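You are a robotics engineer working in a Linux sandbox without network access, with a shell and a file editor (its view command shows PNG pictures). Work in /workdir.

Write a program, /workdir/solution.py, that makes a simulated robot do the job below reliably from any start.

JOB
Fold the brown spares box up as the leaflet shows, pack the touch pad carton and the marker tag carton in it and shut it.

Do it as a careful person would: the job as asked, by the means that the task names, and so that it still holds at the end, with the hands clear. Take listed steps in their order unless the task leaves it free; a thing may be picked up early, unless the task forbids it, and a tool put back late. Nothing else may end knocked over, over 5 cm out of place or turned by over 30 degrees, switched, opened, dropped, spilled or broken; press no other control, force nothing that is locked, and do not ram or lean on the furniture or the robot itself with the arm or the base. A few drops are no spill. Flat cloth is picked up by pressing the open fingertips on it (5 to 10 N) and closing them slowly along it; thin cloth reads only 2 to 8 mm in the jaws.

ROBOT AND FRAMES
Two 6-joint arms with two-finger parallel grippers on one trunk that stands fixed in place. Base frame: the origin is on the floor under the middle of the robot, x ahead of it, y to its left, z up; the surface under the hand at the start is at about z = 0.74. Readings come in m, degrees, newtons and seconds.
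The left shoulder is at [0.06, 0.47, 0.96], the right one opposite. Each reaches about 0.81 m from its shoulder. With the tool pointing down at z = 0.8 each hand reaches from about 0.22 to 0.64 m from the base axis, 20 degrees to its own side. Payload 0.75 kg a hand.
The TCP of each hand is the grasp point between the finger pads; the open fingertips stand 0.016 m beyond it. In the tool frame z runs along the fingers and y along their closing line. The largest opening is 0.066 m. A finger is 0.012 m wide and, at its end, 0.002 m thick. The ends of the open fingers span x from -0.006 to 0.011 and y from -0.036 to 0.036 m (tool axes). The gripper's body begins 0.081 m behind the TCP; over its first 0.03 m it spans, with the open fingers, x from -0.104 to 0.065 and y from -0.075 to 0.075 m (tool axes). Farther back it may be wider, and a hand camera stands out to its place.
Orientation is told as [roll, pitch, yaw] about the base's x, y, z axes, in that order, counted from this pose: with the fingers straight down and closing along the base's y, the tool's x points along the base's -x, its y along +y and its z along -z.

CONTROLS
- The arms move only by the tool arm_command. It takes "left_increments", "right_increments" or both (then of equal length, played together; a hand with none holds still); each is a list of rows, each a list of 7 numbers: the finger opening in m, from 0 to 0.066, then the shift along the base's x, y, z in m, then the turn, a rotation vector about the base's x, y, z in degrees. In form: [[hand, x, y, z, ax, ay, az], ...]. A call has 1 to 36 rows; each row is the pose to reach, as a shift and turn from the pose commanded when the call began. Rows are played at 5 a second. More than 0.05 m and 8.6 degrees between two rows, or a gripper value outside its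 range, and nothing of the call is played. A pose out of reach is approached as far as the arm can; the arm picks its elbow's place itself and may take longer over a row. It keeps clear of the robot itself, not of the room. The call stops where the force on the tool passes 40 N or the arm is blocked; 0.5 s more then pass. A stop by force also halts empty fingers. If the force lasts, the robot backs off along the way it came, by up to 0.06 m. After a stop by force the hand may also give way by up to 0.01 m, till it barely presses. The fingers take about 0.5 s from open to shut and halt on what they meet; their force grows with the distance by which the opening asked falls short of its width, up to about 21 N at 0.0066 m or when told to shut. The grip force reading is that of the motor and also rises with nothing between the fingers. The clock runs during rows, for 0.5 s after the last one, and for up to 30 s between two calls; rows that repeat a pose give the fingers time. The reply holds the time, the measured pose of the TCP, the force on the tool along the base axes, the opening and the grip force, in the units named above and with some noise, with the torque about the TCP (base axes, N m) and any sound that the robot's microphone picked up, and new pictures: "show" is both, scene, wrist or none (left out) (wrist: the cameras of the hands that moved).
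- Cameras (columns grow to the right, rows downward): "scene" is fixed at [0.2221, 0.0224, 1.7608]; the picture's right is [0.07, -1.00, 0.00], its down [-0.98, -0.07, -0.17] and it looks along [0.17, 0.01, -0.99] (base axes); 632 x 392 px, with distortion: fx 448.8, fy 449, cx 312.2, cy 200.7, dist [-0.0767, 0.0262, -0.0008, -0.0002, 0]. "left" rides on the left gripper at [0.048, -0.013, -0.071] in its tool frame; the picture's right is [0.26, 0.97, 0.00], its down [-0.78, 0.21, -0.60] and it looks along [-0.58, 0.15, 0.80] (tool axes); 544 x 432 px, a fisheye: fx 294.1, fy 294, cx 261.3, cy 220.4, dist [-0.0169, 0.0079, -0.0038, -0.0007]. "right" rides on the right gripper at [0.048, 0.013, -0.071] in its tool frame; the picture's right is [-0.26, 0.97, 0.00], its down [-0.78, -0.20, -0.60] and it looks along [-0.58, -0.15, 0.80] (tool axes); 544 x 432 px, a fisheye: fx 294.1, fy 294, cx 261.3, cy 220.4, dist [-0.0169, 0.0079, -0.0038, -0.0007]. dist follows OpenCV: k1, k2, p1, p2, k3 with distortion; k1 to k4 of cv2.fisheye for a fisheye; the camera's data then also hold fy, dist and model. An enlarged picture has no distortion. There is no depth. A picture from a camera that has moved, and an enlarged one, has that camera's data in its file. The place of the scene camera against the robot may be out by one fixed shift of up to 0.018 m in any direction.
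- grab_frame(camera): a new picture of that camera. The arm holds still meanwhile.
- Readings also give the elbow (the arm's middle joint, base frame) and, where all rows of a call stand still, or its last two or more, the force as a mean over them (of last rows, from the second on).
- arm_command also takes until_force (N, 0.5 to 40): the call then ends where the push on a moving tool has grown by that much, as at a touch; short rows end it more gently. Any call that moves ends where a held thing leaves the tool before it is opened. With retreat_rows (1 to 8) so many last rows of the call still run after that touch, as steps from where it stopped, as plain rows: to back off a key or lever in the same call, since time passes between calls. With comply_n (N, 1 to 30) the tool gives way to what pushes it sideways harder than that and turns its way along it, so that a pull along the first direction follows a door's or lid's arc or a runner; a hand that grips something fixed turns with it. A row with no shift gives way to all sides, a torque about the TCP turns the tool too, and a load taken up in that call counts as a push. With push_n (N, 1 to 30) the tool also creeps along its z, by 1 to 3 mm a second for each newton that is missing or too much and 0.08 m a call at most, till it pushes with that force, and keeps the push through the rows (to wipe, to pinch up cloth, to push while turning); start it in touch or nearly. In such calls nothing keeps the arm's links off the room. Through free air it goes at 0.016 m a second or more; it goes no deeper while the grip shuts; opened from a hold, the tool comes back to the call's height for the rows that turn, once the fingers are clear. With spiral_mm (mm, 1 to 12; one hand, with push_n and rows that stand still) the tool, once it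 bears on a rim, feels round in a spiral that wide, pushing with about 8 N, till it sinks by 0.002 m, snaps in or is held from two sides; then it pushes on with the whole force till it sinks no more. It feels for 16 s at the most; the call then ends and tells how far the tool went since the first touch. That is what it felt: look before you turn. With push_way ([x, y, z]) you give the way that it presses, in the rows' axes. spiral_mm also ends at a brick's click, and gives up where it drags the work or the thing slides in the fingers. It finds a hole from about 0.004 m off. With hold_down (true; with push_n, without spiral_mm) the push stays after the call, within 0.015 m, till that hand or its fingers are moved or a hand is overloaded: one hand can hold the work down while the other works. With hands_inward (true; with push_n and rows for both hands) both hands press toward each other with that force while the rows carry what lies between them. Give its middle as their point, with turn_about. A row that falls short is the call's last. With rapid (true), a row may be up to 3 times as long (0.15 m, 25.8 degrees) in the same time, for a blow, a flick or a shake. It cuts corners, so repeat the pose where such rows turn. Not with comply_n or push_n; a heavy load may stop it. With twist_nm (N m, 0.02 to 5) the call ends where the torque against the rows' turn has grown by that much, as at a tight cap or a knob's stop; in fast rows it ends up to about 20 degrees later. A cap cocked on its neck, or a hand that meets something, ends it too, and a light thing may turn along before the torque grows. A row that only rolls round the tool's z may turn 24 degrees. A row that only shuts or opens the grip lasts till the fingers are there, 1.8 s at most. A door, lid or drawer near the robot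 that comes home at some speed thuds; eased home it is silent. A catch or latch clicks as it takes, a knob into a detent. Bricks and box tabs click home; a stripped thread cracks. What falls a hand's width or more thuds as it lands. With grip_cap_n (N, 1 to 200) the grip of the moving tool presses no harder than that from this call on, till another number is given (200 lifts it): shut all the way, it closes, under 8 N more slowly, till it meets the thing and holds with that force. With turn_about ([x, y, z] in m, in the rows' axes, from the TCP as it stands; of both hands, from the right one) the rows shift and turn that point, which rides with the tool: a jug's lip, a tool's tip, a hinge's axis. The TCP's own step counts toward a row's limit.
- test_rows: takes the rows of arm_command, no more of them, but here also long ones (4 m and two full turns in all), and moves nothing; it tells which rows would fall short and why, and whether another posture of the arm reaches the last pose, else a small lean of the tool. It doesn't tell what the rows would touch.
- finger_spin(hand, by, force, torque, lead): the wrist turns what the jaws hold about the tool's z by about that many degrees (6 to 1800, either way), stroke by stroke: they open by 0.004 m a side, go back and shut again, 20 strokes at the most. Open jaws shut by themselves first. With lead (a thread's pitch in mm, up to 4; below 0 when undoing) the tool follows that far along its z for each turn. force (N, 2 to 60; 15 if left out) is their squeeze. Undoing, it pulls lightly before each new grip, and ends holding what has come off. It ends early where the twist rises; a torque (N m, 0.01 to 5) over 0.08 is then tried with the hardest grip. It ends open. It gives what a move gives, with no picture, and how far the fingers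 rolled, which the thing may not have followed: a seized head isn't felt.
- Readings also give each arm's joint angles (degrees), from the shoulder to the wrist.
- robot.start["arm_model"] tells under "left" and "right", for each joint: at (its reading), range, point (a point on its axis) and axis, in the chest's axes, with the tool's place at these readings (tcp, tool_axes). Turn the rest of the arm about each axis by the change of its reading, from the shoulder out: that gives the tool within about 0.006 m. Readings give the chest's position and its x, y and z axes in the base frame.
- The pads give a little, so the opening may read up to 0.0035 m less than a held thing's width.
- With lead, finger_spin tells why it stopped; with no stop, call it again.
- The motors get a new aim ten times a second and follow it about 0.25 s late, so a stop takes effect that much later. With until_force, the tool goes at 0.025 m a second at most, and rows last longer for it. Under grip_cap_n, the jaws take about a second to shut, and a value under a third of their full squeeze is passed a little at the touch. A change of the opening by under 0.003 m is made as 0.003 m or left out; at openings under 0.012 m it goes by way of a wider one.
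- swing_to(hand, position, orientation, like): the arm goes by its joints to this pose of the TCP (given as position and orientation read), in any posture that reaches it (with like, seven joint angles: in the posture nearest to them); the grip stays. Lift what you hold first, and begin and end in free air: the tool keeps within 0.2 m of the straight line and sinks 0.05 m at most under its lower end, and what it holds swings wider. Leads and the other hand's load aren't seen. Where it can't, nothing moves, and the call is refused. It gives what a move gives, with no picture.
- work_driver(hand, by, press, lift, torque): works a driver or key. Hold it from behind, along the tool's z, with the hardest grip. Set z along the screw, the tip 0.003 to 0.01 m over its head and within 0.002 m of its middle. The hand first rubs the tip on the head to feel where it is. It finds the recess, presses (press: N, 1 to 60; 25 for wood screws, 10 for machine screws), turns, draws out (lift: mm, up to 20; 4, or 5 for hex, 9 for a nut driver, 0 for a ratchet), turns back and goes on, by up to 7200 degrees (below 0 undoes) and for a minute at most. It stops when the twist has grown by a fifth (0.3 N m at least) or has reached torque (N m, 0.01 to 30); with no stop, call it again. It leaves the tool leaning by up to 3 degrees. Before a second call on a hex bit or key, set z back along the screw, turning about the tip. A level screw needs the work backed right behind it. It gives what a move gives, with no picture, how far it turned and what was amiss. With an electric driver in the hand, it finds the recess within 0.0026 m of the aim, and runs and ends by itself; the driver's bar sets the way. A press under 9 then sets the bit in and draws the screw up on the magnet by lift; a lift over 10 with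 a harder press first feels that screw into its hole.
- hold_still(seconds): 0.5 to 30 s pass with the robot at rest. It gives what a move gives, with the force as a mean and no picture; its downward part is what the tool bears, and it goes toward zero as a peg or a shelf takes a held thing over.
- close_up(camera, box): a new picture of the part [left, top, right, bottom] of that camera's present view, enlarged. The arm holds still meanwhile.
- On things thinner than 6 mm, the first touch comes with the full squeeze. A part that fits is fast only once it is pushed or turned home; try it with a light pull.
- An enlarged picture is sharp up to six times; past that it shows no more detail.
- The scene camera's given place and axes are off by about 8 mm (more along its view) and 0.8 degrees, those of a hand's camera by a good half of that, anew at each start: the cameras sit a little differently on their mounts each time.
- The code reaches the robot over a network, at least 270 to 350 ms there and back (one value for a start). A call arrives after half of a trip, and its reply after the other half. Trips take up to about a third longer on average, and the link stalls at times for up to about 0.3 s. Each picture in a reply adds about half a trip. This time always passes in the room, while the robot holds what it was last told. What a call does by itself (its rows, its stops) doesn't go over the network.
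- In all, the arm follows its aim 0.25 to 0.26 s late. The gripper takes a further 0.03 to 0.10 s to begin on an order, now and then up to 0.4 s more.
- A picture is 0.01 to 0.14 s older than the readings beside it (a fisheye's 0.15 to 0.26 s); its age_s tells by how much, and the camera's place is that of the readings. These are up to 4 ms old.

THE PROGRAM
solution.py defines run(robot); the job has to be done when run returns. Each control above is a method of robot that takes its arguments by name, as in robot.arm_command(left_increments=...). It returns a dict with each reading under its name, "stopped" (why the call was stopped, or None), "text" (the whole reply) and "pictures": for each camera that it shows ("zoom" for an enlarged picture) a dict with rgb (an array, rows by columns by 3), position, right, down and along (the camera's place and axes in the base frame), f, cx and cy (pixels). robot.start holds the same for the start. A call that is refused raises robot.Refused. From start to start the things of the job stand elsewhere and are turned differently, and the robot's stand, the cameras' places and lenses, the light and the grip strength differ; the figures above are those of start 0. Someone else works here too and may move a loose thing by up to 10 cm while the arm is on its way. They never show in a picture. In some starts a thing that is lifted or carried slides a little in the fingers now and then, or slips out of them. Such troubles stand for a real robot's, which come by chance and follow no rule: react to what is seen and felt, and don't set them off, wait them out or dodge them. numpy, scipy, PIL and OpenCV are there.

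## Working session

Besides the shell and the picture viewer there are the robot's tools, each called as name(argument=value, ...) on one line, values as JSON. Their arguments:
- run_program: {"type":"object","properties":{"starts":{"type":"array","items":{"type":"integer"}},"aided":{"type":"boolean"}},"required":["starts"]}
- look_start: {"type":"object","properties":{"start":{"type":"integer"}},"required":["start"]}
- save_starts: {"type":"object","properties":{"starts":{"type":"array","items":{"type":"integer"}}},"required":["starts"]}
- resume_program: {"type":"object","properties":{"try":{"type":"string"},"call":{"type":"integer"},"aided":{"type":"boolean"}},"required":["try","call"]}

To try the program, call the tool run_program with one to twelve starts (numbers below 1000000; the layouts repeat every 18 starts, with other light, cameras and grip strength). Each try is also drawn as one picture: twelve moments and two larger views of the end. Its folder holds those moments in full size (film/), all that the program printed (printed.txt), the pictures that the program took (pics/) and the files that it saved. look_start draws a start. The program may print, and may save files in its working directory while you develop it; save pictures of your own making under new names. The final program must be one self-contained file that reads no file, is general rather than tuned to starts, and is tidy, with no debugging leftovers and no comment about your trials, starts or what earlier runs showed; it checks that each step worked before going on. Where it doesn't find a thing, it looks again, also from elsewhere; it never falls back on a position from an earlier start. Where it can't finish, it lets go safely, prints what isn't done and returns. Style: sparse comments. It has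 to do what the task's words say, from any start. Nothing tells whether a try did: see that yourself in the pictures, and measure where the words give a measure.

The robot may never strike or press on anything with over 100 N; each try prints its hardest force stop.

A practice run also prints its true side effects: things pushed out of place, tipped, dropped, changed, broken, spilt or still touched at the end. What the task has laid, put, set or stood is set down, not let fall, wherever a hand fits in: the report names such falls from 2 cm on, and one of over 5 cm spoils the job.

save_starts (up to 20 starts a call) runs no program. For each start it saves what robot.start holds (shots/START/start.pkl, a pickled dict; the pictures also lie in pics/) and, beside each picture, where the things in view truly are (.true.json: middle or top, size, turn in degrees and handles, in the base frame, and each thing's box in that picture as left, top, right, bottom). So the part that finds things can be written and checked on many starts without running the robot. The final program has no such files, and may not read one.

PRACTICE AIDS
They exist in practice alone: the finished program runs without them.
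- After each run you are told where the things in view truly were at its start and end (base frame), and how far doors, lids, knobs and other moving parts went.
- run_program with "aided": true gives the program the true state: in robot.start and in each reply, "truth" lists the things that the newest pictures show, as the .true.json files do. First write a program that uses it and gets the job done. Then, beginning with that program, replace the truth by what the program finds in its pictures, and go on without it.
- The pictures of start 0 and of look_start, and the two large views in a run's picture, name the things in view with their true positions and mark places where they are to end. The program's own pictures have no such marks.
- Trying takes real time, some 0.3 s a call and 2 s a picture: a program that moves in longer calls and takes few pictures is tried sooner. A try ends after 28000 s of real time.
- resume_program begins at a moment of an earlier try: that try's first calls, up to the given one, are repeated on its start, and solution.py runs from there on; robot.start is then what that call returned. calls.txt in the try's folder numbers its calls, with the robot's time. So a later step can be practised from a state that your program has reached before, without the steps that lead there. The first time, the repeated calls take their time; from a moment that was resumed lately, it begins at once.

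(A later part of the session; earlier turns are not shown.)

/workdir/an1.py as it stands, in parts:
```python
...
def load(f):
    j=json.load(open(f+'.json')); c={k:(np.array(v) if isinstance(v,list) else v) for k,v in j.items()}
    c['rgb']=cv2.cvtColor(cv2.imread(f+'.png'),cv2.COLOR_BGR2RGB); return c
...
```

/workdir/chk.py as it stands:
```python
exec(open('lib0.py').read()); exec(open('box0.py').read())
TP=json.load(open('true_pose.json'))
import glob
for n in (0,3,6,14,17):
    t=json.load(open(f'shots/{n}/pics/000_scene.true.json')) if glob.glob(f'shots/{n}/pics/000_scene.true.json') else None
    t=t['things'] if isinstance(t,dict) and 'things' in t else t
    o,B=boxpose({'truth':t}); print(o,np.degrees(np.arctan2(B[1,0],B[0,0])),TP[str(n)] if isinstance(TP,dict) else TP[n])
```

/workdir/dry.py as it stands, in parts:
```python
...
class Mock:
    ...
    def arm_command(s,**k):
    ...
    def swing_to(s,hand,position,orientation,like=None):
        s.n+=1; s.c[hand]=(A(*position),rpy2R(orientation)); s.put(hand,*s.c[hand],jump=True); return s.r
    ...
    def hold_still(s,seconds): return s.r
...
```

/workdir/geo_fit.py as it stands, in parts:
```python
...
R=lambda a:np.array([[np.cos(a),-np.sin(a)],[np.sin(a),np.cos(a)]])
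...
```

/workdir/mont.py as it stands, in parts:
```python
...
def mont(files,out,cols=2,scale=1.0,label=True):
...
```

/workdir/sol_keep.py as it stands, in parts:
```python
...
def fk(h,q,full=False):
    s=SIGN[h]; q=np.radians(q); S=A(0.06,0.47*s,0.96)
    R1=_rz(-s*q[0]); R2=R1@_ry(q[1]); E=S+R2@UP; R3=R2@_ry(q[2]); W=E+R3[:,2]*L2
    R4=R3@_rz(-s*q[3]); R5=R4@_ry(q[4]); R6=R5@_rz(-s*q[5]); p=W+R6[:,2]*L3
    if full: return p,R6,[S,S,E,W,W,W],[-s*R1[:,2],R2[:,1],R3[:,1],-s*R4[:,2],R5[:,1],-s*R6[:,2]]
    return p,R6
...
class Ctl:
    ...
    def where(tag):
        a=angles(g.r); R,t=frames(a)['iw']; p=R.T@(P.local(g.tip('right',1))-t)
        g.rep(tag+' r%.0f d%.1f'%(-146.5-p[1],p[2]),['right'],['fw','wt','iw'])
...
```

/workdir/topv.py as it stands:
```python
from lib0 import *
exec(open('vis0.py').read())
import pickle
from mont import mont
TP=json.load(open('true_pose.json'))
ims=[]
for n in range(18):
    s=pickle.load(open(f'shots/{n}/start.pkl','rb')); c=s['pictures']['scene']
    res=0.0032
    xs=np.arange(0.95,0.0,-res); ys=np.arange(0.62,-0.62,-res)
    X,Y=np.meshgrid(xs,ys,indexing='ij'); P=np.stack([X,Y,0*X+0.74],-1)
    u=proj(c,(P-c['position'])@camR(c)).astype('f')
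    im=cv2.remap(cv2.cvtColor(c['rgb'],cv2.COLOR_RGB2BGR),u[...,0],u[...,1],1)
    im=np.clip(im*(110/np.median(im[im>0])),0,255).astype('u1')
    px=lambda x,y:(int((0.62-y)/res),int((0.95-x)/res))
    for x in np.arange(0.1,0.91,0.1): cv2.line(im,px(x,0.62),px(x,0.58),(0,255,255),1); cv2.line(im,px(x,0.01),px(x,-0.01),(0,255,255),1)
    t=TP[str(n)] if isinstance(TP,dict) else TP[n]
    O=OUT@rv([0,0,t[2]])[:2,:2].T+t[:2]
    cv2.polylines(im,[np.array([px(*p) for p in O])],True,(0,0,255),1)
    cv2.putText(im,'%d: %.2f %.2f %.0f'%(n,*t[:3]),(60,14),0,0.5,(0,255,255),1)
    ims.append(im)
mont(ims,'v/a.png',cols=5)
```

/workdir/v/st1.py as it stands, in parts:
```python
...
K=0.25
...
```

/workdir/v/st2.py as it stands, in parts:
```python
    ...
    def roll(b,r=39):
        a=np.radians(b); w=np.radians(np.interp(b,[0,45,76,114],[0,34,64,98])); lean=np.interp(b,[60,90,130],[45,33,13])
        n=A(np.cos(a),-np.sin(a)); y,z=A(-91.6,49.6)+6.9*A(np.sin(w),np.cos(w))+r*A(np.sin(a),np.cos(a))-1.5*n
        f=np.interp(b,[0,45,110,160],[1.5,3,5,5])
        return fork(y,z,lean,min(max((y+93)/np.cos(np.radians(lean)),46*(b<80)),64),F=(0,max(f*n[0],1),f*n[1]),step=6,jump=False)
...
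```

View /workdir/v/a.png

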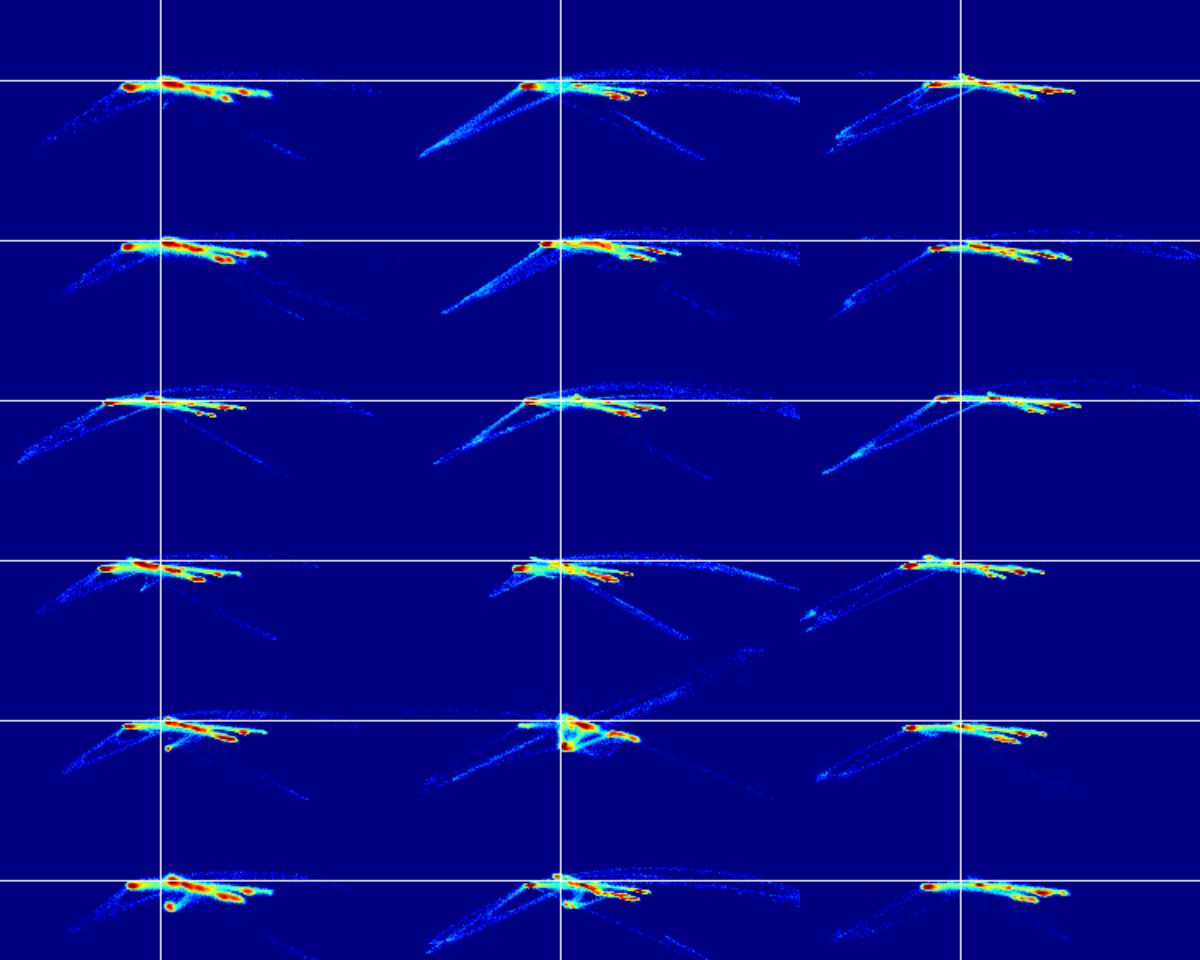

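```bash
mkdir -p /workdir/src /workdir/old && cd /workdir && mv an?.py e?.py e1?.py ctl0.py sysid*.py geo_fit.py rect0.py fing0.py chk.py sol_keep.py topv.py old/ 2>/dev/null; df -h . | tail -1
cat > src/a_geom.py <<'E'
"""Fold the spares box up, pack the two cartons in it and shut it.

Lengths are in mm and angles in degrees, except in what goes to or comes from the robot.
Box frame: origin under the middle of the floor, Y toward the lid, Z up, X away from the robot.
"""
import re
from dataclasses import dataclass, replace

import cv2
import numpy as np
from scipy.ndimage import map_coordinates
from scipy.optimize import brentq, least_squares
from scipy.spatial.transform import Rotation

TABLE = 740.0
HANDS = {'left': 1, 'right': -1}
DOWN = np.diag([-1.0, 1.0, -1.0])


class Trouble(Exception):
    """A step cannot go on as planned."""


# Geometry

def vec(*values):
    return np.array(values, float)


def norm(v):
    return float(np.linalg.norm(v))


def sin(angle):
    return np.sin(np.radians(angle))


def cos(angle):
    return np.cos(np.radians(angle))


def heading(v):
    return float(np.degrees(np.arctan2(v[1], v[0])))


def wrap(angle, period=360):
    return (angle + period / 2) % period - period / 2


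def rot(x=0.0, y=0.0, z=0.0):
    return cv2.Rodrigues(np.radians(vec(x, y, z)))[0]


def rotvec(R):
    return Rotation.from_matrix(R).as_rotvec(degrees=True)


def pointing(along, closing):
    """Tool orientation with the fingers along one direction and closing along another."""
    z = vec(*along) / norm(along)
    y = vec(*closing) - z * (z @ closing)
    y /= norm(y)
    return np.column_stack([np.cross(y, z), y, z])


def leaning(to_x, to_y, yaw=0):
    """Tool orientation with the gripper's body leaning toward +x and +y."""
    slope = np.tan(np.radians(vec(-to_y, to_x, 0)))
    tilt = np.degrees(np.arctan(norm(slope))) / max(norm(slope), 1e-9)
    return rot(*slope * tilt) @ rot(z=yaw) @ DOWN


class Pose:
    def __init__(self, p=(0, 0, 0), R=np.eye(3)):
        self.p, self.R = vec(*p), R

    @staticmethod
    def on_table(x, y, yaw):
        return Pose((x, y, TABLE), rot(z=yaw))

    def __mul__(self, other):
        return Pose(self.p + self.R @ other.p, self.R @ other.R)

    def inverse(self):
        return Pose(-self.p @ self.R, self.R.T)

    def turned(self, yaw):
        return self * Pose(R=rot(z=yaw))

    def nudged(self, change):
        return self * Pose(change[:3], rot(*change[3:]))

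    def world(self, points):
        return self.p + np.asarray(points, float) @ self.R.T

    def local(self, points):
        return (points - self.p) @ self.R

    def way(self, point, R, opening, finger=0, gap=None, across=2.5, depth=0, force=(0, 0, 0), **how):
        """Waypoint in this frame for the tip of finger +1 or -1, or for the middle of both tips."""
        spot = vec(across, finger * (opening if gap is None else gap) / 2, 16 - depth)
        return Way(self.world(point), self.R @ R, opening, spot, self.R @ force, **how)


@dataclass
class Way:
    """A spot of the tool is to reach a point, bearing on the work with the given force."""
    point: np.ndarray
    R: np.ndarray
    opening: float
    spot: np.ndarray
    force: np.ndarray
    step: float = 20
    turn: float = 5
    wait: int = 0
    gradual: bool = False
    free: bool = False

    def tool(self):
        return Pose(self.point - self.R @ self.spot, self.R)

    def raised(self, height, **how):
        return replace(Way(self.point + vec(0, 0, height), self.R, self.opening, self.spot, np.zeros(3)), **how)


BASE = Pose.on_table(0, 0, 0)


E
cat > src/b_arms.py <<'E'
# Arms

UPPER_ARM, FOREARM, WRIST_TO_TCP = vec(59.55, 0, 300), 300.0, 199.7
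GRAVITY_SAG = vec(0, 0.15, 0.15, 0.2, 0.25, 0)
COMPLIANCE = vec(0.6, 0.22, 0.15, 0.5, 0.42, 1.5)
LOAD_FRICTION = vec(0, 0.105, 0.1, 0, 0, 0)
IDLE_FRICTION = vec(0.1, 0, 0, 0.12, 0.17, 0.12)


def shoulder(hand):
    return vec(60, 470 * HANDS[hand], 960)


def links(hand, q):
    """Pose of the link that follows each joint."""
    side = HANDS[hand]
    turns = rot(z=-side * q[0]), rot(y=q[1]), rot(y=q[2]), rot(z=-side * q[3]), rot(y=q[4]), rot(z=-side * q[5])
    shifts = shoulder(hand), (0, 0, 0), UPPER_ARM, (0, 0, FOREARM), (0, 0, 0), (0, 0, 0)
    chain = [Pose()]
    for shift, turn in zip(shifts, turns):
        chain.append(chain[-1] * Pose(shift, turn))
    return chain[1:]


def tool_pose(hand, q):
    return links(hand, q)[-1] * Pose((0, 0, WRIST_TO_TCP))


def joints(hand, tool):
    """Joint angles that give a tool pose, or None where it is out of reach."""
    side, upper = HANDS[hand], norm(UPPER_ARM)
    wrist = tool.world((0, 0, -WRIST_TO_TCP)) - shoulder(hand)
    cosine = (wrist @ wrist - upper ** 2 - FOREARM ** 2) / (2 * upper * FOREARM)
    if abs(cosine) >= 1:
        return None
    bend, crank, yaw = np.degrees(np.arccos(cosine)), heading(UPPER_ARM[[2, 0]]), heading(wrist)
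    pitch = heading((wrist[2], norm(wrist[:2]))) - heading((upper + FOREARM * cos(bend), FOREARM * sin(bend)))
    M = (rot(z=yaw) @ rot(y=pitch + bend)).T @ tool.R
    return vec(-side * yaw, pitch - crank, bend + crank, -side * heading(M[:2, 2]),
               heading((M[2, 2], norm(M[:2, 2]))), -side * heading((-M[2, 0], M[2, 1])))


def margin(hand, way):
    """How many degrees a waypoint keeps from the joints' limits and from a straight wrist."""
    q = joints(hand, way.tool())
    if q is None:
        return -99
    return min(64 - q[1], 150 - q[2], (165 - abs(q[3])) / 2, q[4] - 18, 118 - q[4], (165 - abs(q[5])) / 2)


def lag(hand, q, moving, spot=np.zeros(3), force=np.zeros(3)):
    """By how much the soft joints miss their aim, from weight, friction and a force on the work."""
    chain = links(hand, q)
    origins = np.array([link.p for link in chain])
    axes = np.array([link.R[:, 1] if j in (1, 2, 4) else -HANDS[hand] * link.R[:, 2] for j, link in enumerate(chain)])

    def torque(point, load, count=6):
        return (np.cross(point - origins, load) * axes).sum(1) * (np.arange(6) < count) / 1000

    masses = ((0.8, (origins[0] + origins[2]) / 2, 2), (0.75, (origins[2] + origins[3]) / 2, 3),
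              (0.85, chain[-1].world((-12, 0, 90)), 6))
    weight = sum(torque(middle, (0, 0, -9.81 * mass), count) for mass, middle, count in masses)
    work = torque(chain[-1].world(spot + vec(0, 0, WRIST_TO_TCP)), force)
    return weight * GRAVITY_SAG - work * COMPLIANCE - moving * (abs(weight - work) * LOAD_FRICTION + IDLE_FRICTION)


def between(start, end, part):
    return Pose(start.p + (end.p - start.p) * part, rot(*rotvec(end.R @ start.R.T) * part) @ start.R)


def leg_rows(hand, start, end):
    """Number of rows that a leg between two waypoints needs."""
    first, last = joints(hand, start.tool()), joints(hand, end.tool())
    if last is None:
        raise Trouble(f'a pose is out of the {hand} arm\'s reach')
    distance = norm(end.point - start.tool().world(end.spot))
    if end.free:
        return max(abs(last - first).max() / 7, distance / 35)
    return max(distance / end.step, norm(rotvec(end.R @ start.R.T)) / end.turn)


def leg_point(hand, start, end, part):
    """The waypoint part of the way along a leg: by the joints through free air, else straight."""
    if end.free:
        q = joints(hand, start.tool()) * (1 - part) + joints(hand, end.tool()) * part
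        at = tool_pose(hand, q) * Pose(end.spot)
    else:
        at = between(start.tool() * Pose(end.spot), Pose(end.point, end.R), part)
    opening = start.opening + (end.opening - start.opening) * part if end.gradual else end.opening
    return Way(at.p, at.R, opening, end.spot, start.force + (end.force - start.force) * part)


class Arms:
    """Moves the fingertips along waypoints, making up for the joints' offsets, sag and friction."""

    def __init__(self, robot):
        self.robot, self.reply = robot, robot.start
        self.offset = {hand: np.zeros(6) for hand in HANDS}
        self.moving = {hand: np.zeros(6) for hand in HANDS}
        self.sent, self.goal, self.heard = {}, {}, ''

    def reading(self, hand):
        turn = Rotation.from_euler('xyz', self.reply[hand + '_orientation'], degrees=True)
        return Pose(vec(*self.reply[hand + '_position']) * 1000, turn.as_matrix() @ DOWN)

    def tool(self, hand):
        return tool_pose(hand, joints(hand, self.reading(hand)) + self.offset[hand])

    def gap(self, hand):
        return self.reply[hand + '_opening'] * 1000

    def tip(self, hand, finger=0, across=2.5):
        return self.tool(hand).world((across, finger * self.gap(hand) / 2, 16))

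    def here(self, hand):
        return self.tool(hand).way((0, 0, 0), np.eye(3), self.gap(hand), across=0, depth=16)

    def take_over(self):
        """Gives each arm a known commanded pose, since rows count from that."""
        for hand in HANDS:
            q = joints(hand, Pose((0, 0, 10)) * self.reading(hand))
            aim = tool_pose(hand, q - lag(hand, q, 0))
            angles = Rotation.from_matrix(aim.R @ DOWN).as_euler('xyz', degrees=True)
            self.reply = self.robot.swing_to(hand=hand, position=(aim.p / 1000).tolist(), orientation=angles.tolist(),
                                             like=np.insert(q, 2, 0).tolist())
            self.sent[hand], self.goal[hand] = aim, self.here(hand)

    def dwell(self, seconds):
        self.reply = self.robot.hold_still(seconds=seconds)

    def rise(self, hand, height, **how):
        return self.goal[hand].raised(height, **how)

    def path(self, ways):
        """Rows of waypoints for the hands, which pass their given waypoints together."""
        rows, starts = [], dict(self.goal)
        for i in range(max(map(len, ways.values()))):
            ends = {hand: own[min(i, len(own) - 1)] for hand, own in ways.items()}
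            count = max(1, int(np.ceil(max(leg_rows(hand, starts[hand], end) for hand, end in ends.items()))))
            rows += [{hand: leg_point(hand, starts[hand], end, (k + 1) / count) for hand, end in ends.items()}
                     for k in range(count)]
            rows += rows[-1:] * max(end.wait for end in ends.values())
            starts.update(ends)
        return rows

    def aims(self, path):
        """What to command so that the tools truly follow a path."""
        rows, last = [], {hand: joints(hand, self.reading(hand)) for hand in path[0]}
        for ways in path:
            rows.append({})
            for hand, way in ways.items():
                q = joints(hand, way.tool())
                if q is None or q[1] > 69.5:
                    raise Trouble(f'a pose is out of the {hand} arm\'s reach')
                q -= self.offset[hand]
                moved = abs(q - last[hand]) > 0.06
                self.moving[hand] = np.where(moved, np.sign(q - last[hand]), self.moving[hand])
                last[hand] = np.where(moved, q, last[hand])
                aim = tool_pose(hand, q - lag(hand, q, self.moving[hand], way.spot, way.force))
                rows[-1][hand] = aim, float(np.clip(way.opening, 0, 66))
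        return rows

    def within_limits(self, rows):
        """Splits the rows that are too long for the robot."""
        short, starts = [], dict(self.sent)
        for row in rows:
            count = int(np.ceil(max(max(norm(aim.p - starts[hand].p) / 48, norm(rotvec(aim.R @ starts[hand].R.T)) / 8.4, 1)
                                    for hand, (aim, _) in row.items())))
            short += [{hand: (between(starts[hand], aim, (k + 1) / count), opening) for hand, (aim, opening) in row.items()}
                      for k in range(count)]
            starts = {hand: aim for hand, (aim, _) in row.items()}
        return short

    def play(self, rows, **options):
        for hand in rows[0]:
            start = self.sent[hand]
            options[hand + '_increments'] = [
                [opening / 1000, *((aim.p - start.p) / 1000).tolist(), *rotvec(aim.R @ start.R.T).tolist()]
                for aim, opening in (row[hand] for row in rows)]
        try:
            self.reply = self.robot.arm_command(**options)
        except self.robot.Refused as refusal:
            raise Trouble(f'a move was refused: {refusal}') from refusal
        self.heard += ' '.join(re.findall('heard:(.*)', self.reply['text']))
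        for hand in rows[0]:
            self.sent[hand] = self.reading(hand) if self.reply['stopped'] else rows[-1][hand][0]
        return self.reply['stopped']

    def go(self, ways, cap=None, show=False, carrying=False):
        """Runs the hands through their waypoints; cap limits the squeeze, show asks for their pictures."""
        todo = self.aims(self.path(ways))
        options = {'grip_cap_n': cap} if cap else {}
        while todo:
            todo = self.within_limits(todo)
            size = int(np.ceil(len(todo) / np.ceil(len(todo) / 36)))
            rows, todo = todo[:size], todo[size:]
            stop = self.play(rows, **options, **({'show': 'wrist'} if show and not todo else {}))
            if not stop:
                continue
            row = re.search(r'row (\d+)', stop)
            if carrying or 'left the tool' not in stop or not row:
                self.goal.update({hand: self.here(hand) for hand in ways})
                raise Trouble(stop)
            todo = rows[max(int(row[1]) - 1, 0):] + todo
        self.goal.update({hand: own[-1] for hand, own in ways.items()})


E
cat > t_geom.py <<'E'
import lib0,numpy as np
exec(open('src/a_geom.py').read()+open('src/b_arms.py').read())
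ns=dict(vars(lib0)); exec(open('ctl1.py').read().split('DQ0=')[0],ns)
rng=np.random.default_rng(0)
for i in range(4):
    h=['left','right'][i%2]; q=vec(40,20,80,30,70,-50)+rng.normal(size=6)*15; T=tool_pose(h,q); p,R=lib0.fk(h,q); F=rng.normal(size=3)*10; s=np.sign(rng.normal(size=6))
    print(abs(T.p-p*1e3).max(),abs(T.R-R).max(),abs(joints(h,T)-q).max(),abs(lag(h,q,s,vec(2,30,16),F)-ns['Ctl'].lag(None,h,q,s,F,vec(2,30,16)/1e3)).max(),abs(leaning(*q[:3])-lib0.tool(*q[:3])).max())
E
python t_geom.py; grep -rh "heard" runs/03*/printed.txt | head -3
```

```text
/dev/vda        252G  1.7G   80G   3% /
1.1368683772161603e-13 1.1102230246251565e-16 2.842170943040401e-14 4.440892098500626e-16 1.1102230246251565e-16
1.1368683772161603e-13 1.1102230246251565e-16 2.842170943040401e-14 4.440892098500626e-16 1.1102230246251565e-16
2.2737367544323206e-13 1.1102230246251565e-16 7.105427357601002e-15 8.881784197001252e-16 2.220446049250313e-16
8.526512829121202e-14 1.1102230246251565e-16 2.1316282072803006e-14 4.996003610813204e-16 3.3306690738754696e-16
['heard: click, click']
```

```bash
cd /workdir && cat > src/c_model.py <<'E'
# Shapes

class Slab:
    """A convex flat piece of a part, with samples along the edges of both its faces."""

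    def __init__(self, part, outline, thickness=3):
        corners = np.array(outline, float)
        self.part, self.planes, samples = part, [(0, 0, 1, thickness), (0, 0, -1, 0)], []
        for start, end in zip(corners, np.roll(corners, -1, 0)):
            length = norm(end - start)
            along = (end - start) / length
            out = vec(along[1], -along[0])
            out *= np.sign(out @ (start - corners.mean(0)))
            self.planes.append((*out, 0, out @ start))
            count = int((length - 4) / 5)
            for k in range(count):
                point = start + along * (2 + (length - 4) * (k + 0.5) / count)
                samples += [((*point, z), (*along, 0), (*out, 0), (0, 0, up)) for z, up in ((0, -1), (thickness, 1))]
        self.planes = np.array(self.planes, float)
        self.points, self.along, self.out, self.face = np.array(samples, float).transpose(1, 0, 2)

    def entry(self, eye, targets):
        """At what part of the way from the eye to each target the slab is met; infinite if never."""
        rate = (targets - eye) @ self.planes[:, :3].T + 1e-12
        at = (self.planes[:, 3] - self.planes[:, :3] @ eye) / rate
        first, last = np.where(rate < 0, at, 0).max(1), np.where(rate > 0, at, np.inf).min(1)
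        return np.where(first < last, first, np.inf)


def first_hit(slabs, poses, eye, targets):
    return np.min([slab.entry(poses[slab.part].local(eye), poses[slab.part].local(targets)) for slab in slabs], axis=0)


def mirrored(half):
    return half + [(-x, y) for x, y in half[::-1]]


FLANK = {1: 'far', -1: 'near'}
END = {1: 'back', -1: 'front'}

# Panel: the panel that it hangs on, a point of their crease, and the way it extends from there.
CREASES = {
    'front wall': ('floor', (0, -91.6), (0, -1)),
    'wall top': ('front wall', (0, -139.6), (0, -1)),
    'inner wall': ('wall top', (0, -146.5), (0, -1)),
    'back wall': ('floor', (0, 91.6), (0, 1)),
    'lid': ('back wall', (0, 139.7), (0, 1)),
    'flap': ('lid', (0, 312.8), (0, 1)),
    **{f'{flank} side': ('floor', (86.5 * sx, 0), (sx, 0)) for sx, flank in FLANK.items()},
    **{f'{flank} wing': ('lid', (81.8 * sx, 0), (sx, 0)) for sx, flank in FLANK.items()},
    **{f'{flank} {end} ear': (f'{flank} side', (0, 88.2 * sy), (0, sy)) for flank in FLANK.values() for sy, end in END.items()},
}
MIDDLE_PANELS = {
    'floor': [(86.5, -91.6), (86.5, 91.6)],
    'front wall': [(88, -139.6), (88, -91.6)],
    'wall top': [(84, -146.5), (84, -139.6)],
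    'inner wall': [(81, -193), (83.5, -146.5)],
    'back wall': [(86.7, 91.6), (86.7, 139.7)],
    'lid': [(82.5, 139.7), (82.5, 312.8)],
    'flap': [(77, 312.8), (66, 352.3)],
}
FLANK_PANELS = {
    '{} side': [(86.5, -88.2), (134.8, -88.2), (134.8, 88.2), (86.5, 88.2)],
    '{} front ear': [(90, -88.2), (90, -148.5), (122.5, -148.5), (133, -130), (133, -88.2)],
    '{} back ear': [(90, 88.2), (133, 88.2), (133, 124), (122.5, 143), (90, 143)],
    '{} wing': [(81.8, 146), (88, 147.5), (95, 151.5), (110, 168), (122, 188.5), (122, 290), (81.8, 305)],
    'inner wall': [(30, -193), (33, -196), (62, -196), (65, -193)],
}
BOX_SLABS = [Slab(name, mirrored(half)) for name, half in MIDDLE_PANELS.items()] + [
    Slab(name.format(flank), [(x * sx, y) for x, y in outline])
    for name, outline in FLANK_PANELS.items() for sx, flank in FLANK.items()]


def panels(floor, folds):
    """Pose of each panel, given the floor's pose and the angles of the creases."""
    poses = {'floor': floor}
    for name, (parent, (x, y), (dx, dy)) in CREASES.items():
        angle, crease = folds.get(name, 0), vec(x, y, 1.5)
        turn = rot(dy * angle, -dx * angle)
        poses[name] = poses[parent] * Pose(crease - turn @ crease, turn)
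    return poses


@dataclass
class Carton:
    """Size, and colour as the step in warmth and green from the table's."""
    name: str
    width: float
    length: float
    height: float
    hue: tuple

    def slabs(self):
        x, y = self.width / 2, self.length / 2
        return [Slab('carton', mirrored([(x, -y), (x, y)]), self.height)]


CARD_HUE = (0.8, 0.0)
CARTONS = (Carton('touch pad carton', 52, 115, 19, (-0.55, 0.33)), Carton('marker tag carton', 50, 100, 18, (1.55, 0.05)))


E
cat > src/d_vis.py <<'E'
# Pictures

class Picture:
    """A picture with its camera, and its colours as steps in warmth and green from the table's."""

    def __init__(self, data):
        self.data = data
        self.given = Pose(vec(*data['position']) * 1000, np.column_stack([data['right'], data['down'], data['along']]))
        self.camera = self.given
        logs = np.log(cv2.GaussianBlur(data['rgb'].astype(np.float32), (0, 0), 0.7) + 4)
        self.light = logs.mean(2)
        colour = np.dstack([logs[..., 0] - logs[..., 2], logs[..., 1] - (logs[..., 0] + logs[..., 2]) / 2])
        self.colour = colour - self.table_colour(colour[self.light > np.log(60)][::5])
        self.table = (np.linalg.norm(self.colour, axis=2) < 0.13) & (self.light > np.log(40))

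    @staticmethod
    def table_colour(samples):
        colour = vec(-0.2, 0.03)
        for radius in (0.2, 0.12, 0.08, 0.08):
            near = samples[(np.linalg.norm(samples - colour, axis=1) < radius) & (samples[:, 0] < -0.03)]
            if len(near) > 300:
                colour = np.median(near, axis=0)
        return colour

    def share(self, hue):
        """How far each pixel's colour lies from the table's (0) toward a hue (1), and where it is that hue."""
        share = self.colour @ hue / norm(hue) ** 2
        aside = abs(self.colour @ (-hue[1], hue[0])) / norm(hue)
        return share, (share > 0.62) & (share < 1.5) & (aside < 0.08 + 0.08 * norm(hue)) & (self.light > np.log(25))

    def project(self, points, camera=None):
        data = self.data
        x, y, z = np.moveaxis((camera or self.camera).local(points), -1, 0)
        k = data.get('dist')
        if data.get('model') == 'fisheye':
            radius = np.hypot(x, y) + 1e-9
            angle = np.minimum(np.arctan2(radius, z), 1.4)
            scale = angle * np.polyval([*k[::-1], 1], angle ** 2) / radius
            x, y = x * scale, y * scale
        else:
            x, y = x / np.maximum(z, 1), y / np.maximum(z, 1)
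            if k is not None:
                r2 = np.minimum(x * x + y * y, 2)
                scale = 1 + r2 * (k[0] + r2 * (k[1] + r2 * k[4]))
                x, y = (x * scale + 2 * k[2] * x * y + k[3] * (r2 + 2 * x * x),
                        y * scale + 2 * k[3] * x * y + k[2] * (r2 + 2 * y * y))
        return np.stack([data['cx'] + data['f'] * x, data['cy'] + data.get('fy', data['f']) * y], axis=-1)

    def at(self, image, points):
        return sample(image, self.project(points), 0)


def sample(image, pixels, order=1):
    return map_coordinates(image.astype(np.float32), [pixels[..., 1], pixels[..., 0]], order=order)


def unit(vectors):
    return vectors / (np.linalg.norm(vectors, axis=-1, keepdims=True) + 1e-12)


class Contour:
    """The samples of a shape's outline against the table that a camera sees."""

    def __init__(self, picture, camera, slabs, poses):
        rows = []
        for index, slab in enumerate(slabs):
            pose = poses[slab.part]
            sight = pose.local(camera.p) - slab.points
            rim = (sight * slab.out).sum(1) * (sight * slab.face).sum(1) < 0
            away = unit(np.cross(slab.along, sight))
            away *= np.sign((away * (slab.out + slab.face)).sum(1, keepdims=True))
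            rows.append(np.column_stack([np.full(len(rim), index), slab.points, pose.world(slab.points),
                                         slab.along @ pose.R.T, away @ pose.R.T])[rim])
        index, local, points, along, away = np.split(np.vstack(rows), [1, 4, 7, 10], axis=1)
        pixels = picture.project(points, camera)
        normals = unit(picture.project(points + along, camera) - pixels)[:, ::-1] * (1, -1)
        scale = (normals * (picture.project(points + away, camera) - pixels)).sum(1, keepdims=True)
        seen = (pixels > 4).all(1) & (pixels < vec(*picture.table.shape[::-1]) - 5).all(1)
        for offset in (0.3, 2, 5):
            seen &= np.isinf(first_hit(slabs, poses, camera.p, points + away * offset / abs(scale)))
        self.picture, self.slabs = picture, slabs
        self.index, self.local = index[seen, 0].astype(int), local[seen]
        self.pixels, self.normals = pixels[seen], (normals * np.sign(scale))[seen]

    def match(self, hue, reach):
        """Looks across the outline, up to reach pixels either way, for a step from the hue to the table."""
        share, inside = self.picture.share(hue)
        offsets = np.arange(-reach - 3, reach + 3.1, 0.5)
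        line = self.pixels[:, None] + self.normals[:, None] * offsets[:, None]
        level, inside, table = sample(share, line), sample(inside, line, 0), sample(self.picture.table, line, 0)
        step = (level[:, 3:-9] - level[:, 9:-3]) * inside[:, :-12] * table[:, 12:] * (1 - 0.2 * abs(offsets[6:-6]) / reach)
        best, rows = step.argmax(1), np.arange(len(step))[:, None]
        near = best[:, None] + np.arange(13)
        slope = np.maximum(-np.diff(level[rows, near], axis=1), 0) ** 2 + 1e-12
        self.shift = (slope * (offsets[near[:, 1:]] - 0.25)).sum(1) / slope.sum(1)
        self.found = step.max(1, initial=0) > 0.3

    def misfit(self, camera, poses):
        index, use = self.index[self.found], self.found
        R, p = (np.array([getattr(poses[slab.part], key) for slab in self.slabs])[index] for key in 'Rp')
        pixels = self.picture.project(p + np.einsum('nij,nj->ni', R, self.local[use]), camera)
        return ((pixels - self.pixels[use]) * self.normals[use]).sum(1) - self.shift[use]


def fit_edges(pictures, slabs, hue, predict, spread, reaches):
    """Finds the change, of about the given spread, at which predict's cameras and poses match the pictures."""
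    change, contours = np.zeros(len(spread)), []
    for reach in reaches:
        cameras, poses = predict(change * spread)
        contours = [Contour(picture, camera, slabs, poses) for picture, camera in zip(pictures, cameras)]
        for contour in contours:
            contour.match(hue, reach)

        def misfit(guess):
            moved, placed = predict(guess * spread)
            error = np.concatenate([contour.misfit(camera, placed) for contour, camera in zip(contours, moved)])
            return np.r_[np.sign(error) * np.sqrt(np.log1p((error * 5 / reach) ** 2)), guess]

        change = least_squares(misfit, change, method='lm', max_nfev=6 * (len(change) + 1)).x
    return change * spread, contours


def table_grid(x, y, half, cell, z=TABLE):
    steps = np.arange(-half, half + 0.1, cell)
    return np.dstack([*np.meshgrid(x + steps, y + steps, indexing='ij'), np.full((len(steps),) * 2, z)])


def search_box(picture, pose, folds, turns):
    """Coarse pose of the box anywhere within reach, from its shape in a view of the whole table."""
    cell, grid = 5, table_grid(400, 0, 650, 5)
    seen = picture.at(picture.share(CARD_HUE)[1], grid) - picture.at(picture.table, grid)
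    patch = table_grid(*pose.p[:2], 380, cell)
    shape = np.isfinite(first_hit(BOX_SLABS, panels(pose, folds), picture.camera.p, patch.reshape(-1, 3)))
    shape = shape.reshape(patch.shape[:2]).astype(np.float32)
    shape = 2 * shape - cv2.dilate(shape, np.ones((9, 9)))
    middle, found = len(shape) // 2, []
    for turn in turns:
        turned = cv2.warpAffine(shape, cv2.getRotationMatrix2D((middle, middle), turn, 1), shape.shape)
        _, score, _, (col, row) = cv2.minMaxLoc(cv2.matchTemplate(seen, turned, cv2.TM_CCORR))
        found.append((score / abs(shape).sum(), *grid[row + middle, col + middle, :2], heading(pose.R[:, 0]) + turn))
    score, *place = max(found)
    return Pose.on_table(*place) if score > 0.25 else None


def search_carton(picture, carton):
    """Coarse pose of a carton from its coloured rim, or None."""
    grid = table_grid(400, -100, 500, 2, TABLE + carton.height * 0.7)
    rim = picture.at(picture.share(carton.hue)[1], grid).astype(np.uint8)
    _, labels, stats, _ = cv2.connectedComponentsWithStats(cv2.dilate(rim, np.ones((9, 9))))
    for label in np.argsort(-stats[1:, cv2.CC_STAT_AREA])[:3] + 1:
        middle, size, angle = cv2.minAreaRect(grid[(labels == label) & (rim > 0), :2].astype(np.float32))
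        if abs(min(size) - carton.width) < 16 and abs(max(size) - carton.length) < 20:
            return Pose.on_table(*middle, angle + 90 * (size[0] > size[1]))
    return None


E
cat > dev.py <<'E'
"offline helpers"
import pickle,json,os,sys,time,glob
for _f in sorted(glob.glob('/workdir/src/[a-g]_*.py')): exec(compile(open(_f).read(),_f,'exec'))
np.set_printoptions(precision=2,suppress=True,linewidth=200)
TRUE={int(k):v for k,v in json.load(open('/workdir/true_pose.json')).items()} if isinstance(json.load(open('/workdir/true_pose.json')),dict) else json.load(open('/workdir/true_pose.json'))
def xyz(P): return vec(*P.p[:2],heading(P.R[:,0]))
def draw(pic,contours=(),scale=1):
    v=cv2.resize(cv2.cvtColor(pic.data['rgb'],cv2.COLOR_RGB2BGR),None,fx=scale,fy=scale,interpolation=cv2.INTER_CUBIC)
    for c in contours:
        for p,f,s in zip(c.pixels,c.found,c.shift): cv2.circle(v,tuple(((p+.5)*scale).astype(int)),1,((0,255,0) if abs(s)<1 else (0,255,255)) if f else (0,0,255),-1)
    return v
def sheet(V,cols,out='/workdir/v/a.png',scale=1):
    from mont import mont; mont(V,out,cols,scale)
E
head -c 300 true_pose.json; cat > t_vis.py <<'E'
exec(open('dev.py').read())
V=[]
for s in sorted(map(int,os.listdir('shots'))):
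    S=pickle.load(open(f'shots/{s}/start.pkl','rb')); T={x['name']:x for x in json.load(open(f'shots/{s}/pics/000_scene.true.json'))['things']}
    t0=time.time(); pic=Picture(S['pictures']['scene']); P=search_box(pic,Pose.on_table(400,0,0),{},range(-180,180,4)); t1=time.time()
    tr=lambda n:vec(*vec(*T[n]['centre'][:2])*1e3,T[n]['yaw'])
    out='%d %.1fs '%(s,t1-t0)
    if P is not None:
        ch,cs=fit_edges([pic],BOX_SLABS,CARD_HUE,lambda x:([pic.camera],panels(P*Pose((*x[:2],0),rot(z=x[2])),{})),vec(10,10,4),(8,4,3)); Q=P*Pose((*ch[:2],0),rot(z=ch[2]))
        out+=str(xyz(P)-tr('brown spares box'))+str(xyz(Q)-tr('brown spares box'))+' %d/%d %.1fs'%(cs[0].found.sum(),len(cs[0].found),time.time()-t1)
    for c in CARTONS:
        C=search_carton(pic,c); out+=' | '+('None' if C is None else str(wrap(xyz(C)-tr(c.name),180)))
    print(out)
E
python t_vis.py
```

```text
[[0.35316692079021916, 0.09003762759024661, 7.139673325768882], [0.39055665714412696, -0.03152518614533392, 10.26823864262082], [0.492714279038168, -0.015348717424313802, 11.990928455268895], [0.46597169459229937, 0.0379749767219822, 15.40788491813147], [0.4661356099075004, -0.053719097116965896, 2.0 0.4s [ 12. -15.   1.][ 11.59 -15.87   0.23] 199/278 0.1s | None | None
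1 0.5s [-1.  7.  2.][-0.27  6.93  0.91] 229/278 0.2s | None | None
2 0.4s [-13.  25.   0.][-9.51 21.14  1.21] 214/277 0.2s | [-8.44 34.62  4.74] | [ -8.95  56.12 -31.75]
3 0.3s [-16.  17.   1.][-13.38  19.59   1.11] 189/275 0.1s | None | None
4 0.3s [ -6. -16.  -3.][ -4.68 -17.39  -1.44] 245/276 0.1s | [-11. -14.   1.] | [-10.85 -15.63  -1.04]
5 0.3s [-4.  3. -2.][-0.6   6.43 -0.1 ] 261/277 0.1s | None | [1.02 5.13 1.35]
6 0.3s [13. 14.  2.][10.35 14.09  0.2 ] 213/278 0.1s | [ 8.52  8.64 -1.84] | [10.44  8.92  0.59]
7 0.3s [11. 33. -3.][14.17 30.48 -1.19] 242/278 0.1s | None | None
8 0.3s [11. -5. -1.][ 9.09 -4.43 -0.51] 168/276 0.1s | None | [  1.14  14.36 -25.49]
9 0.3s [17.  9. -1.][17.11  9.38 -0.1 ] 215/277 0.1s | [17.69  9.07  1.06] | [18.59  9.12  0.98]
10 0.3s [6. 3. 0.][5.47 3.05 0.49] 237/275 0.1s | None | None
11 0.4s [-14.  19.  -1.][-12.44  13.95   0.3 ] 244/276 0.2s | None | None
12 0.6s [24. -4.  2.][24.02 -3.42  0.25] 271/274 0.2s | [ 22.58  27.17 -22.99] | [15.28 18.31 19.8 ]
13 0.5s [-13. -12.  -3.][-10.34  -9.58  -0.8 ] 263/278 0.2s | [  9.67   3.08 -33.01] | None
14 0.5s [-7. 18.  0.][-6.77 17.4  -0.8 ] 166/278 0.2s | None | [-8.03 16.2  -0.18]
15 0.5s [-23.  -8.  -2.][-19.29  -7.6   -0.33] 253/277 0.1s | None | [-20.75  -7.14   0.89]
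16 0.4s [ -3. -13.   0.][ -0.91 -11.68   0.19] 238/275 0.1s | None | [ -4.1  -13.27   1.64]
17 0.3s [21. -4. -2.][25.11 -2.27  0.09] 135/277 0.1s | [ 7.16 10.52 24.64] | None
18 0.5s [ 22. -20.   1.][ 22.72 -17.59   0.2 ] 143/276 0.1s | None | None
37 0.5s [ -6. -18.   2.][ -6.64 -17.39   0.05] 216/274 0.2s | None | None
56 0.5s [2. 0. 0.][ 3.93 -0.56 -0.75] 228/276 0.1s | [0.44 0.87 0.24] | [-1.93  0.28 -0.27]
75 0.4s [-11.   2.   1.][-10.47   2.38   0.81] 195/275 0.1s | [-9.73  0.47  1.18] | None
94 0.6s  | [ 2.6  19.03 -0.08] | None
113 0.5s [ -4. -17.  -2.][ -2.34 -15.97  -0.53] 231/276 0.2s | None | None
140 0.4s [-12.   3.   0.][-16.62   2.33  -0.04] 129/273 0.1s | None | None
1013 0.5s [-9. -7.  2.][-12.18 -10.85   0.13] 253/278 0.2s | None | [-10.76  -0.31   4.92]
2012 0.5s [-2.  3.  0.][-2.25  3.43 -0.1 ] 148/277 0.1s | [-1.  2.  0.] | [ -8.26  26.44 -28.04]
3002 0.5s [-22. -12.   0.][-23.17 -11.43   0.64] 200/276 0.2s | [-17.5  -9.5   0. ] | None
```

```bash
cd /workdir && cat > t2.py <<'E'
exec(open('dev.py').read())
V=[]
for s,k in ((94,'scene'),(12,'scene'),(13,'scene'),(2,'right'),(9,'right'),(14,'right')):
    S=pickle.load(open(f'shots/{s}/start.pkl','rb')); pic=Picture(S['pictures'][k]); v=draw(pic)//2
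    v[pic.table]=(255,120,0); v[pic.share(CARD_HUE)[1]]=(0,160,160); v[pic.share(CARTONS[0].hue)[1]]=(0,255,0); v[pic.share(CARTONS[1].hue)[1]]=(0,0,255); V.append(v)
sheet(V,3,scale=0.8)
E
rm -f v/a.png; python t2.py
```

```text
(no output)
```

View /workdir/v/a.png

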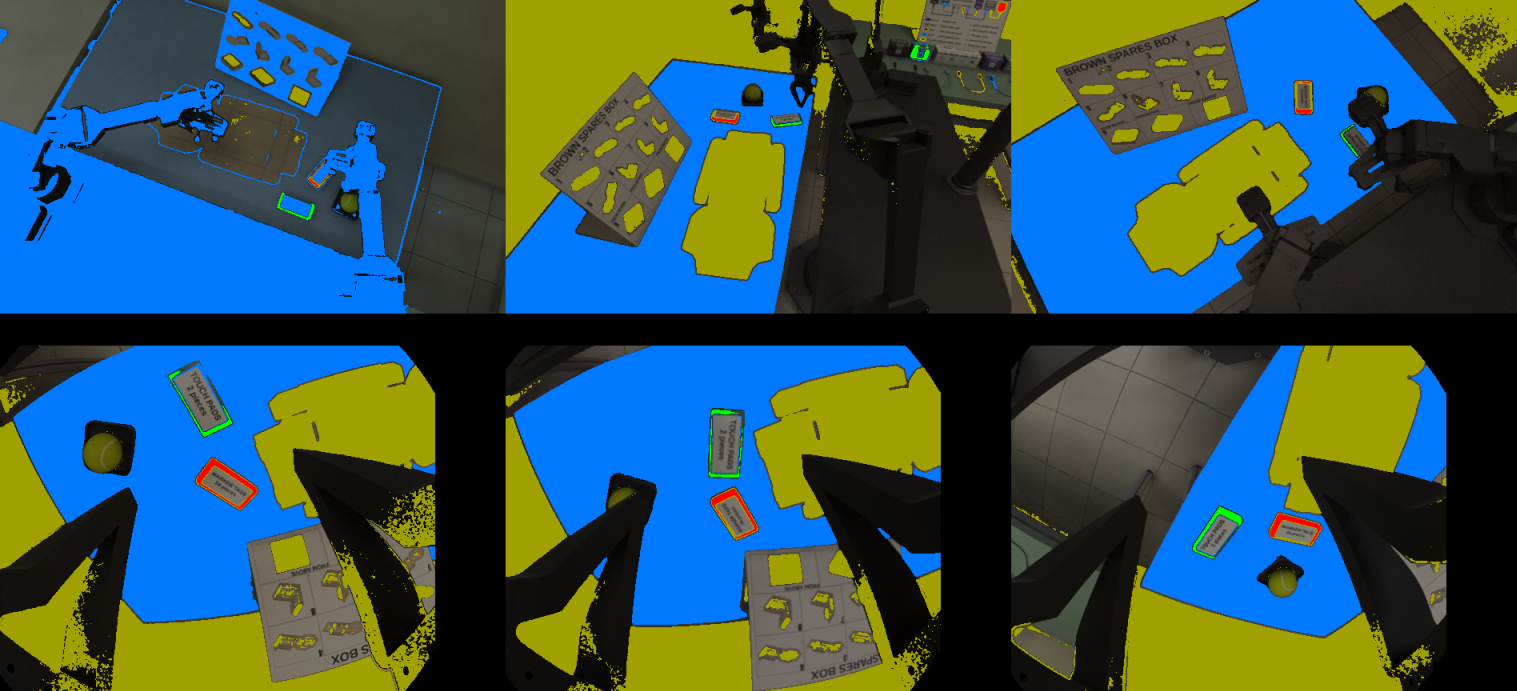

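```bash
cd /workdir && python - <<'E'
s=open('src/d_vis.py').read()
a=s.index("    @staticmethod\n    def table_colour"); b=s.index("    def share(")
s=s[:a]+'''    @staticmethod
    def table_colour(samples):
        """The bluest colour that covers a fair part of the picture."""
        samples = samples[abs(samples[:, 1] - 0.03) < 0.1]
        for warmth in np.arange(-0.6, -0.02, 0.02):
            if (abs(samples[:, 0] - warmth) < 0.04).sum() > 800:
                for _ in range(4):
                    colour = np.median(samples[abs(samples[:, 0] - warmth) < 0.08], axis=0)
                    warmth = colour[0]
                return colour
        return vec(-0.2, 0.03)

'''+s[b:]
open('src/d_vis.py','w').write(s)
E
python t_vis.py | awk '{print $1,$2,$3,$4,$5,$6,$7,$8,$9,$10,$11,$12}' | sed -n '22,24p'
cat > design.py <<'E'
exec(open('dev.py').read())
rng=np.random.default_rng(1)
S=pickle.load(open('shots/0/start.pkl','rb')); h='left'; pic=Picture(S['pictures'][h])
rd=Pose(vec(*S[h+'_position'])*1e3,Rotation.from_euler('xyz',S[h+'_orientation'],degrees=True).as_matrix()@DOWN); mount=rd.inverse()*pic.given
free=(cv2.erode((pic.light>np.log(50)).astype('u1'),np.ones((9,9)))>0)
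# mirrored layouts stand in for the right hand
boxes=[Pose.on_table(x*1e3,y*1e3*m,a*m+(180 if m<0 else 0)) for (x,y,a) in (TRUE[i] for i in (0,2,7,8,14,4)) for m in (1,-1)]
spread=np.r_[[1,1,1,2,2,3],[3,3,3,.5,.5,.5],[10,10,1]]
def cam(q,x): return tool_pose(h,q+x[:6])*mount.nudged(x[6:12])
def info(q,B):
    c=Contour(pic,cam(q,np.zeros(15)),BOX_SLABS,panels(B,{})); c.found=sample(free,c.pixels,0)>0; c.shift=np.zeros(len(c.found))
    if c.found.sum()<5: return np.zeros((15,15))
    f=lambda x:c.misfit(cam(q,x),panels(B*Pose((x[12],x[13],0),rot(z=x[14])),{})); f0=f(np.zeros(15))
    J=np.array([(f(np.eye(15)[i]*spread*0.01)-f0)/0.01 for i in range(15)]).T; H=J.T@J/0.5**2/4
    # per-view pose noise 0.4 mm, 0.1 deg
    g=lambda x:c.misfit(cam(q,np.zeros(15)).nudged(x),panels(B,{})); K=np.array([(g(np.eye(6)[i]*vec(.4,.4,.4,.1,.1,.1)*0.1)-f0)/0.1 for i in range(6)]).T
    return H-(J.T@K)@np.linalg.solve(K.T@K+np.eye(6),K.T@J)
C=[]
while len(C)<260:
    v=(rng.choice(range(300,481,20)),rng.choice(range(120,301,20)),rng.choice(range(100,261,20)),rng.choice(range(-40,21,10)),rng.choice(range(0,41,10)),rng.choice(range(-150,151,30)))
    w=BASE.way(v[:3],leaning(*v[3:]),66)
    if margin(h,w)<3: continue
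    T=w.tool(); pts=T.world([(x,y,z) for x in (-104,65) for y in(-75,75) for z in (-81,-135)])
    if pts[:,1].min()<35 or pts[:,0].max()>590 or pts[:,2].min()<TABLE+120 or pts[:,0].min()<190: continue
    q=joints(h,T); C.append((v,q,[info(q,B) for B in boxes]))
work=[joints(h,BASE.way((x,y,10),leaning(a,b,yaw),0).tool()) for x,y,a,b,yaw in ((470,100,0,0,90),(310,-30,0,20,90),(480,130,0,20,-90),(310,80,0,20,0),(400,250,0,58,0))]
def G(q,B):
    f=lambda x:(B*Pose((x[12],x[13],0),rot(z=x[14]))).local(tool_pose(h,q+x[:6]).world([(0,30,16),(0,-30,16)])).ravel()
    return np.array([(f(np.eye(15)[i]*spread*0.01)-f(np.zeros(15)))/0.01 for i in range(15)]).T
Gs=[np.vstack([G(q,B) for q in work]) for B in boxes]
def cost(sel): return np.sqrt(np.mean([np.trace(g@np.linalg.inv(np.eye(15)+sum(C[i][2][b] for i in sel))@g.T)/10 for b,g in enumerate(Gs)]))
for n in (6,8):
  sel=[]
  for k in range(n): sel.append(min(range(len(C)),key=lambda i:cost(sel+[i])))
  for r in range(2):
    for k in range(n): sel[k]=min(range(len(C)),key=lambda i:cost(sel[:k]+[i]+sel[k+1:]))
  print(n,cost(sel))
  for i in sorted(sel,key=lambda i:C[i][1][5]): print(tuple(map(int,C[i][0])),C[i][1].round())
E
time python design.py
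```

```text
75 0.5s [-11. 2. 1.][-10.47 2.38 0.81] 195/275 0.1s | [-9.73 0.47
94 0.5s [ 4. 19. -3.][ 7.13 18.61 -1.25] 235/275 0.2s |
113 0.5s [ -4. -17. -2.][ -2.34 -15.97 -0.53] 231/276 0.2s |
6 0.7940246442553439
(440, 120, 180, -40, 10, 150) [  53.   16.  104.  -46.   37. -125.]
(480, 120, 120, 0, 40, -90) [ 27.  33.  88.  48.  50. -92.]
(340, 200, 140, 10, 0, -90) [ 41.  18.  98.   7.  71. -52.]
(400, 120, 100, -40, 0, 0) [ 60.  25. 107. -57.  41. 102.]
(360, 260, 260, -20, 40, 120) [ 17. -16. 127.  44.  48. 113.]
(440, 280, 120, 20, 30, 150) [ 11.  28.  93.  33.  75. 148.]
8 0.6859369362442104
(440, 120, 180, -40, 10, 150) [  53.   16.  104.  -46.   37. -125.]
(480, 120, 120, 0, 40, -90) [ 27.  33.  88.  48.  50. -92.]
(440, 300, 160, 0, 40, -60) [  5.  15. 109.  47.  62. -80.]
(340, 200, 140, 10, 0, -90) [ 41.  18.  98.   7.  71. -52.]
(480, 280, 180, -30, 40, 120) [ 11.   7. 120.  63.  34.  82.]
(420, 120, 100, 20, 10, 60) [36. 44. 65. 19. 83. 91.]
(400, 120, 100, -40, 0, 0) [ 60.  25. 107. -57.  41. 102.]
(440, 280, 120, 20, 30, 150) [ 11.  28.  93.  33.  75. 148.]
real	1m52.864s
user	1m52.856s
sys	0m0.124s
```

```bash
cd /workdir && cat > t3.py <<'E'
exec(open('dev.py').read())
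V=[]
for s in (14,140,3002,12,13,7):
    S=pickle.load(open(f'shots/{s}/start.pkl','rb')); pic=Picture(S['pictures']['scene']); P=search_box(pic,Pose.on_table(400,0,0),{},range(-180,180,4))
    ch,cs=fit_edges([pic],BOX_SLABS,CARD_HUE,lambda x:([pic.camera],panels(P*Pose((*x[:2],0),rot(z=x[2])),{})),vec(10,10,4),(8,4,3)); Q=P*Pose((*ch[:2],0),rot(z=ch[2]))
    t=TRUE[s%18]; pic.camera=Pose.on_table(t[0]*1e3,t[1]*1e3,t[2])*Q.inverse()*pic.camera
    xs=np.arange(900,100,-2.); ys=np.arange(520,-520,-2.); G=np.dstack([*np.meshgrid(xs,ys,indexing='ij'),np.full((len(xs),len(ys)),740.)]); u=pic.project(G).astype('f')
    v=cv2.cvtColor(cv2.remap(pic.data['rgb'],u[...,0],u[...,1],1),cv2.COLOR_RGB2BGR)
    for x in range(200,900,100): v[(900-x)//2,::4]=(0,255,255); cv2.putText(v,str(x),(0,(900-x)//2),0,.4,(0,255,255))
    for y in range(-500,501,100): v[::4,(520-y)//2]=(0,255,255); cv2.putText(v,str(y),((520-y)//2,12),0,.35,(0,255,255))
    m=np.isfinite(first_hit(BOX_SLABS,panels(Pose.on_table(395,35,0),{}),vec(400,0,1e5),G.reshape(-1,3))).reshape(G.shape[:2]).astype('u1'); v[m>cv2.erode(m,np.ones((3,3)))]=(0,255,0)
    V.append(v)
sheet(V,3)
E
rm -f v/a.png; python t3.py
```

```text
(no output)
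```

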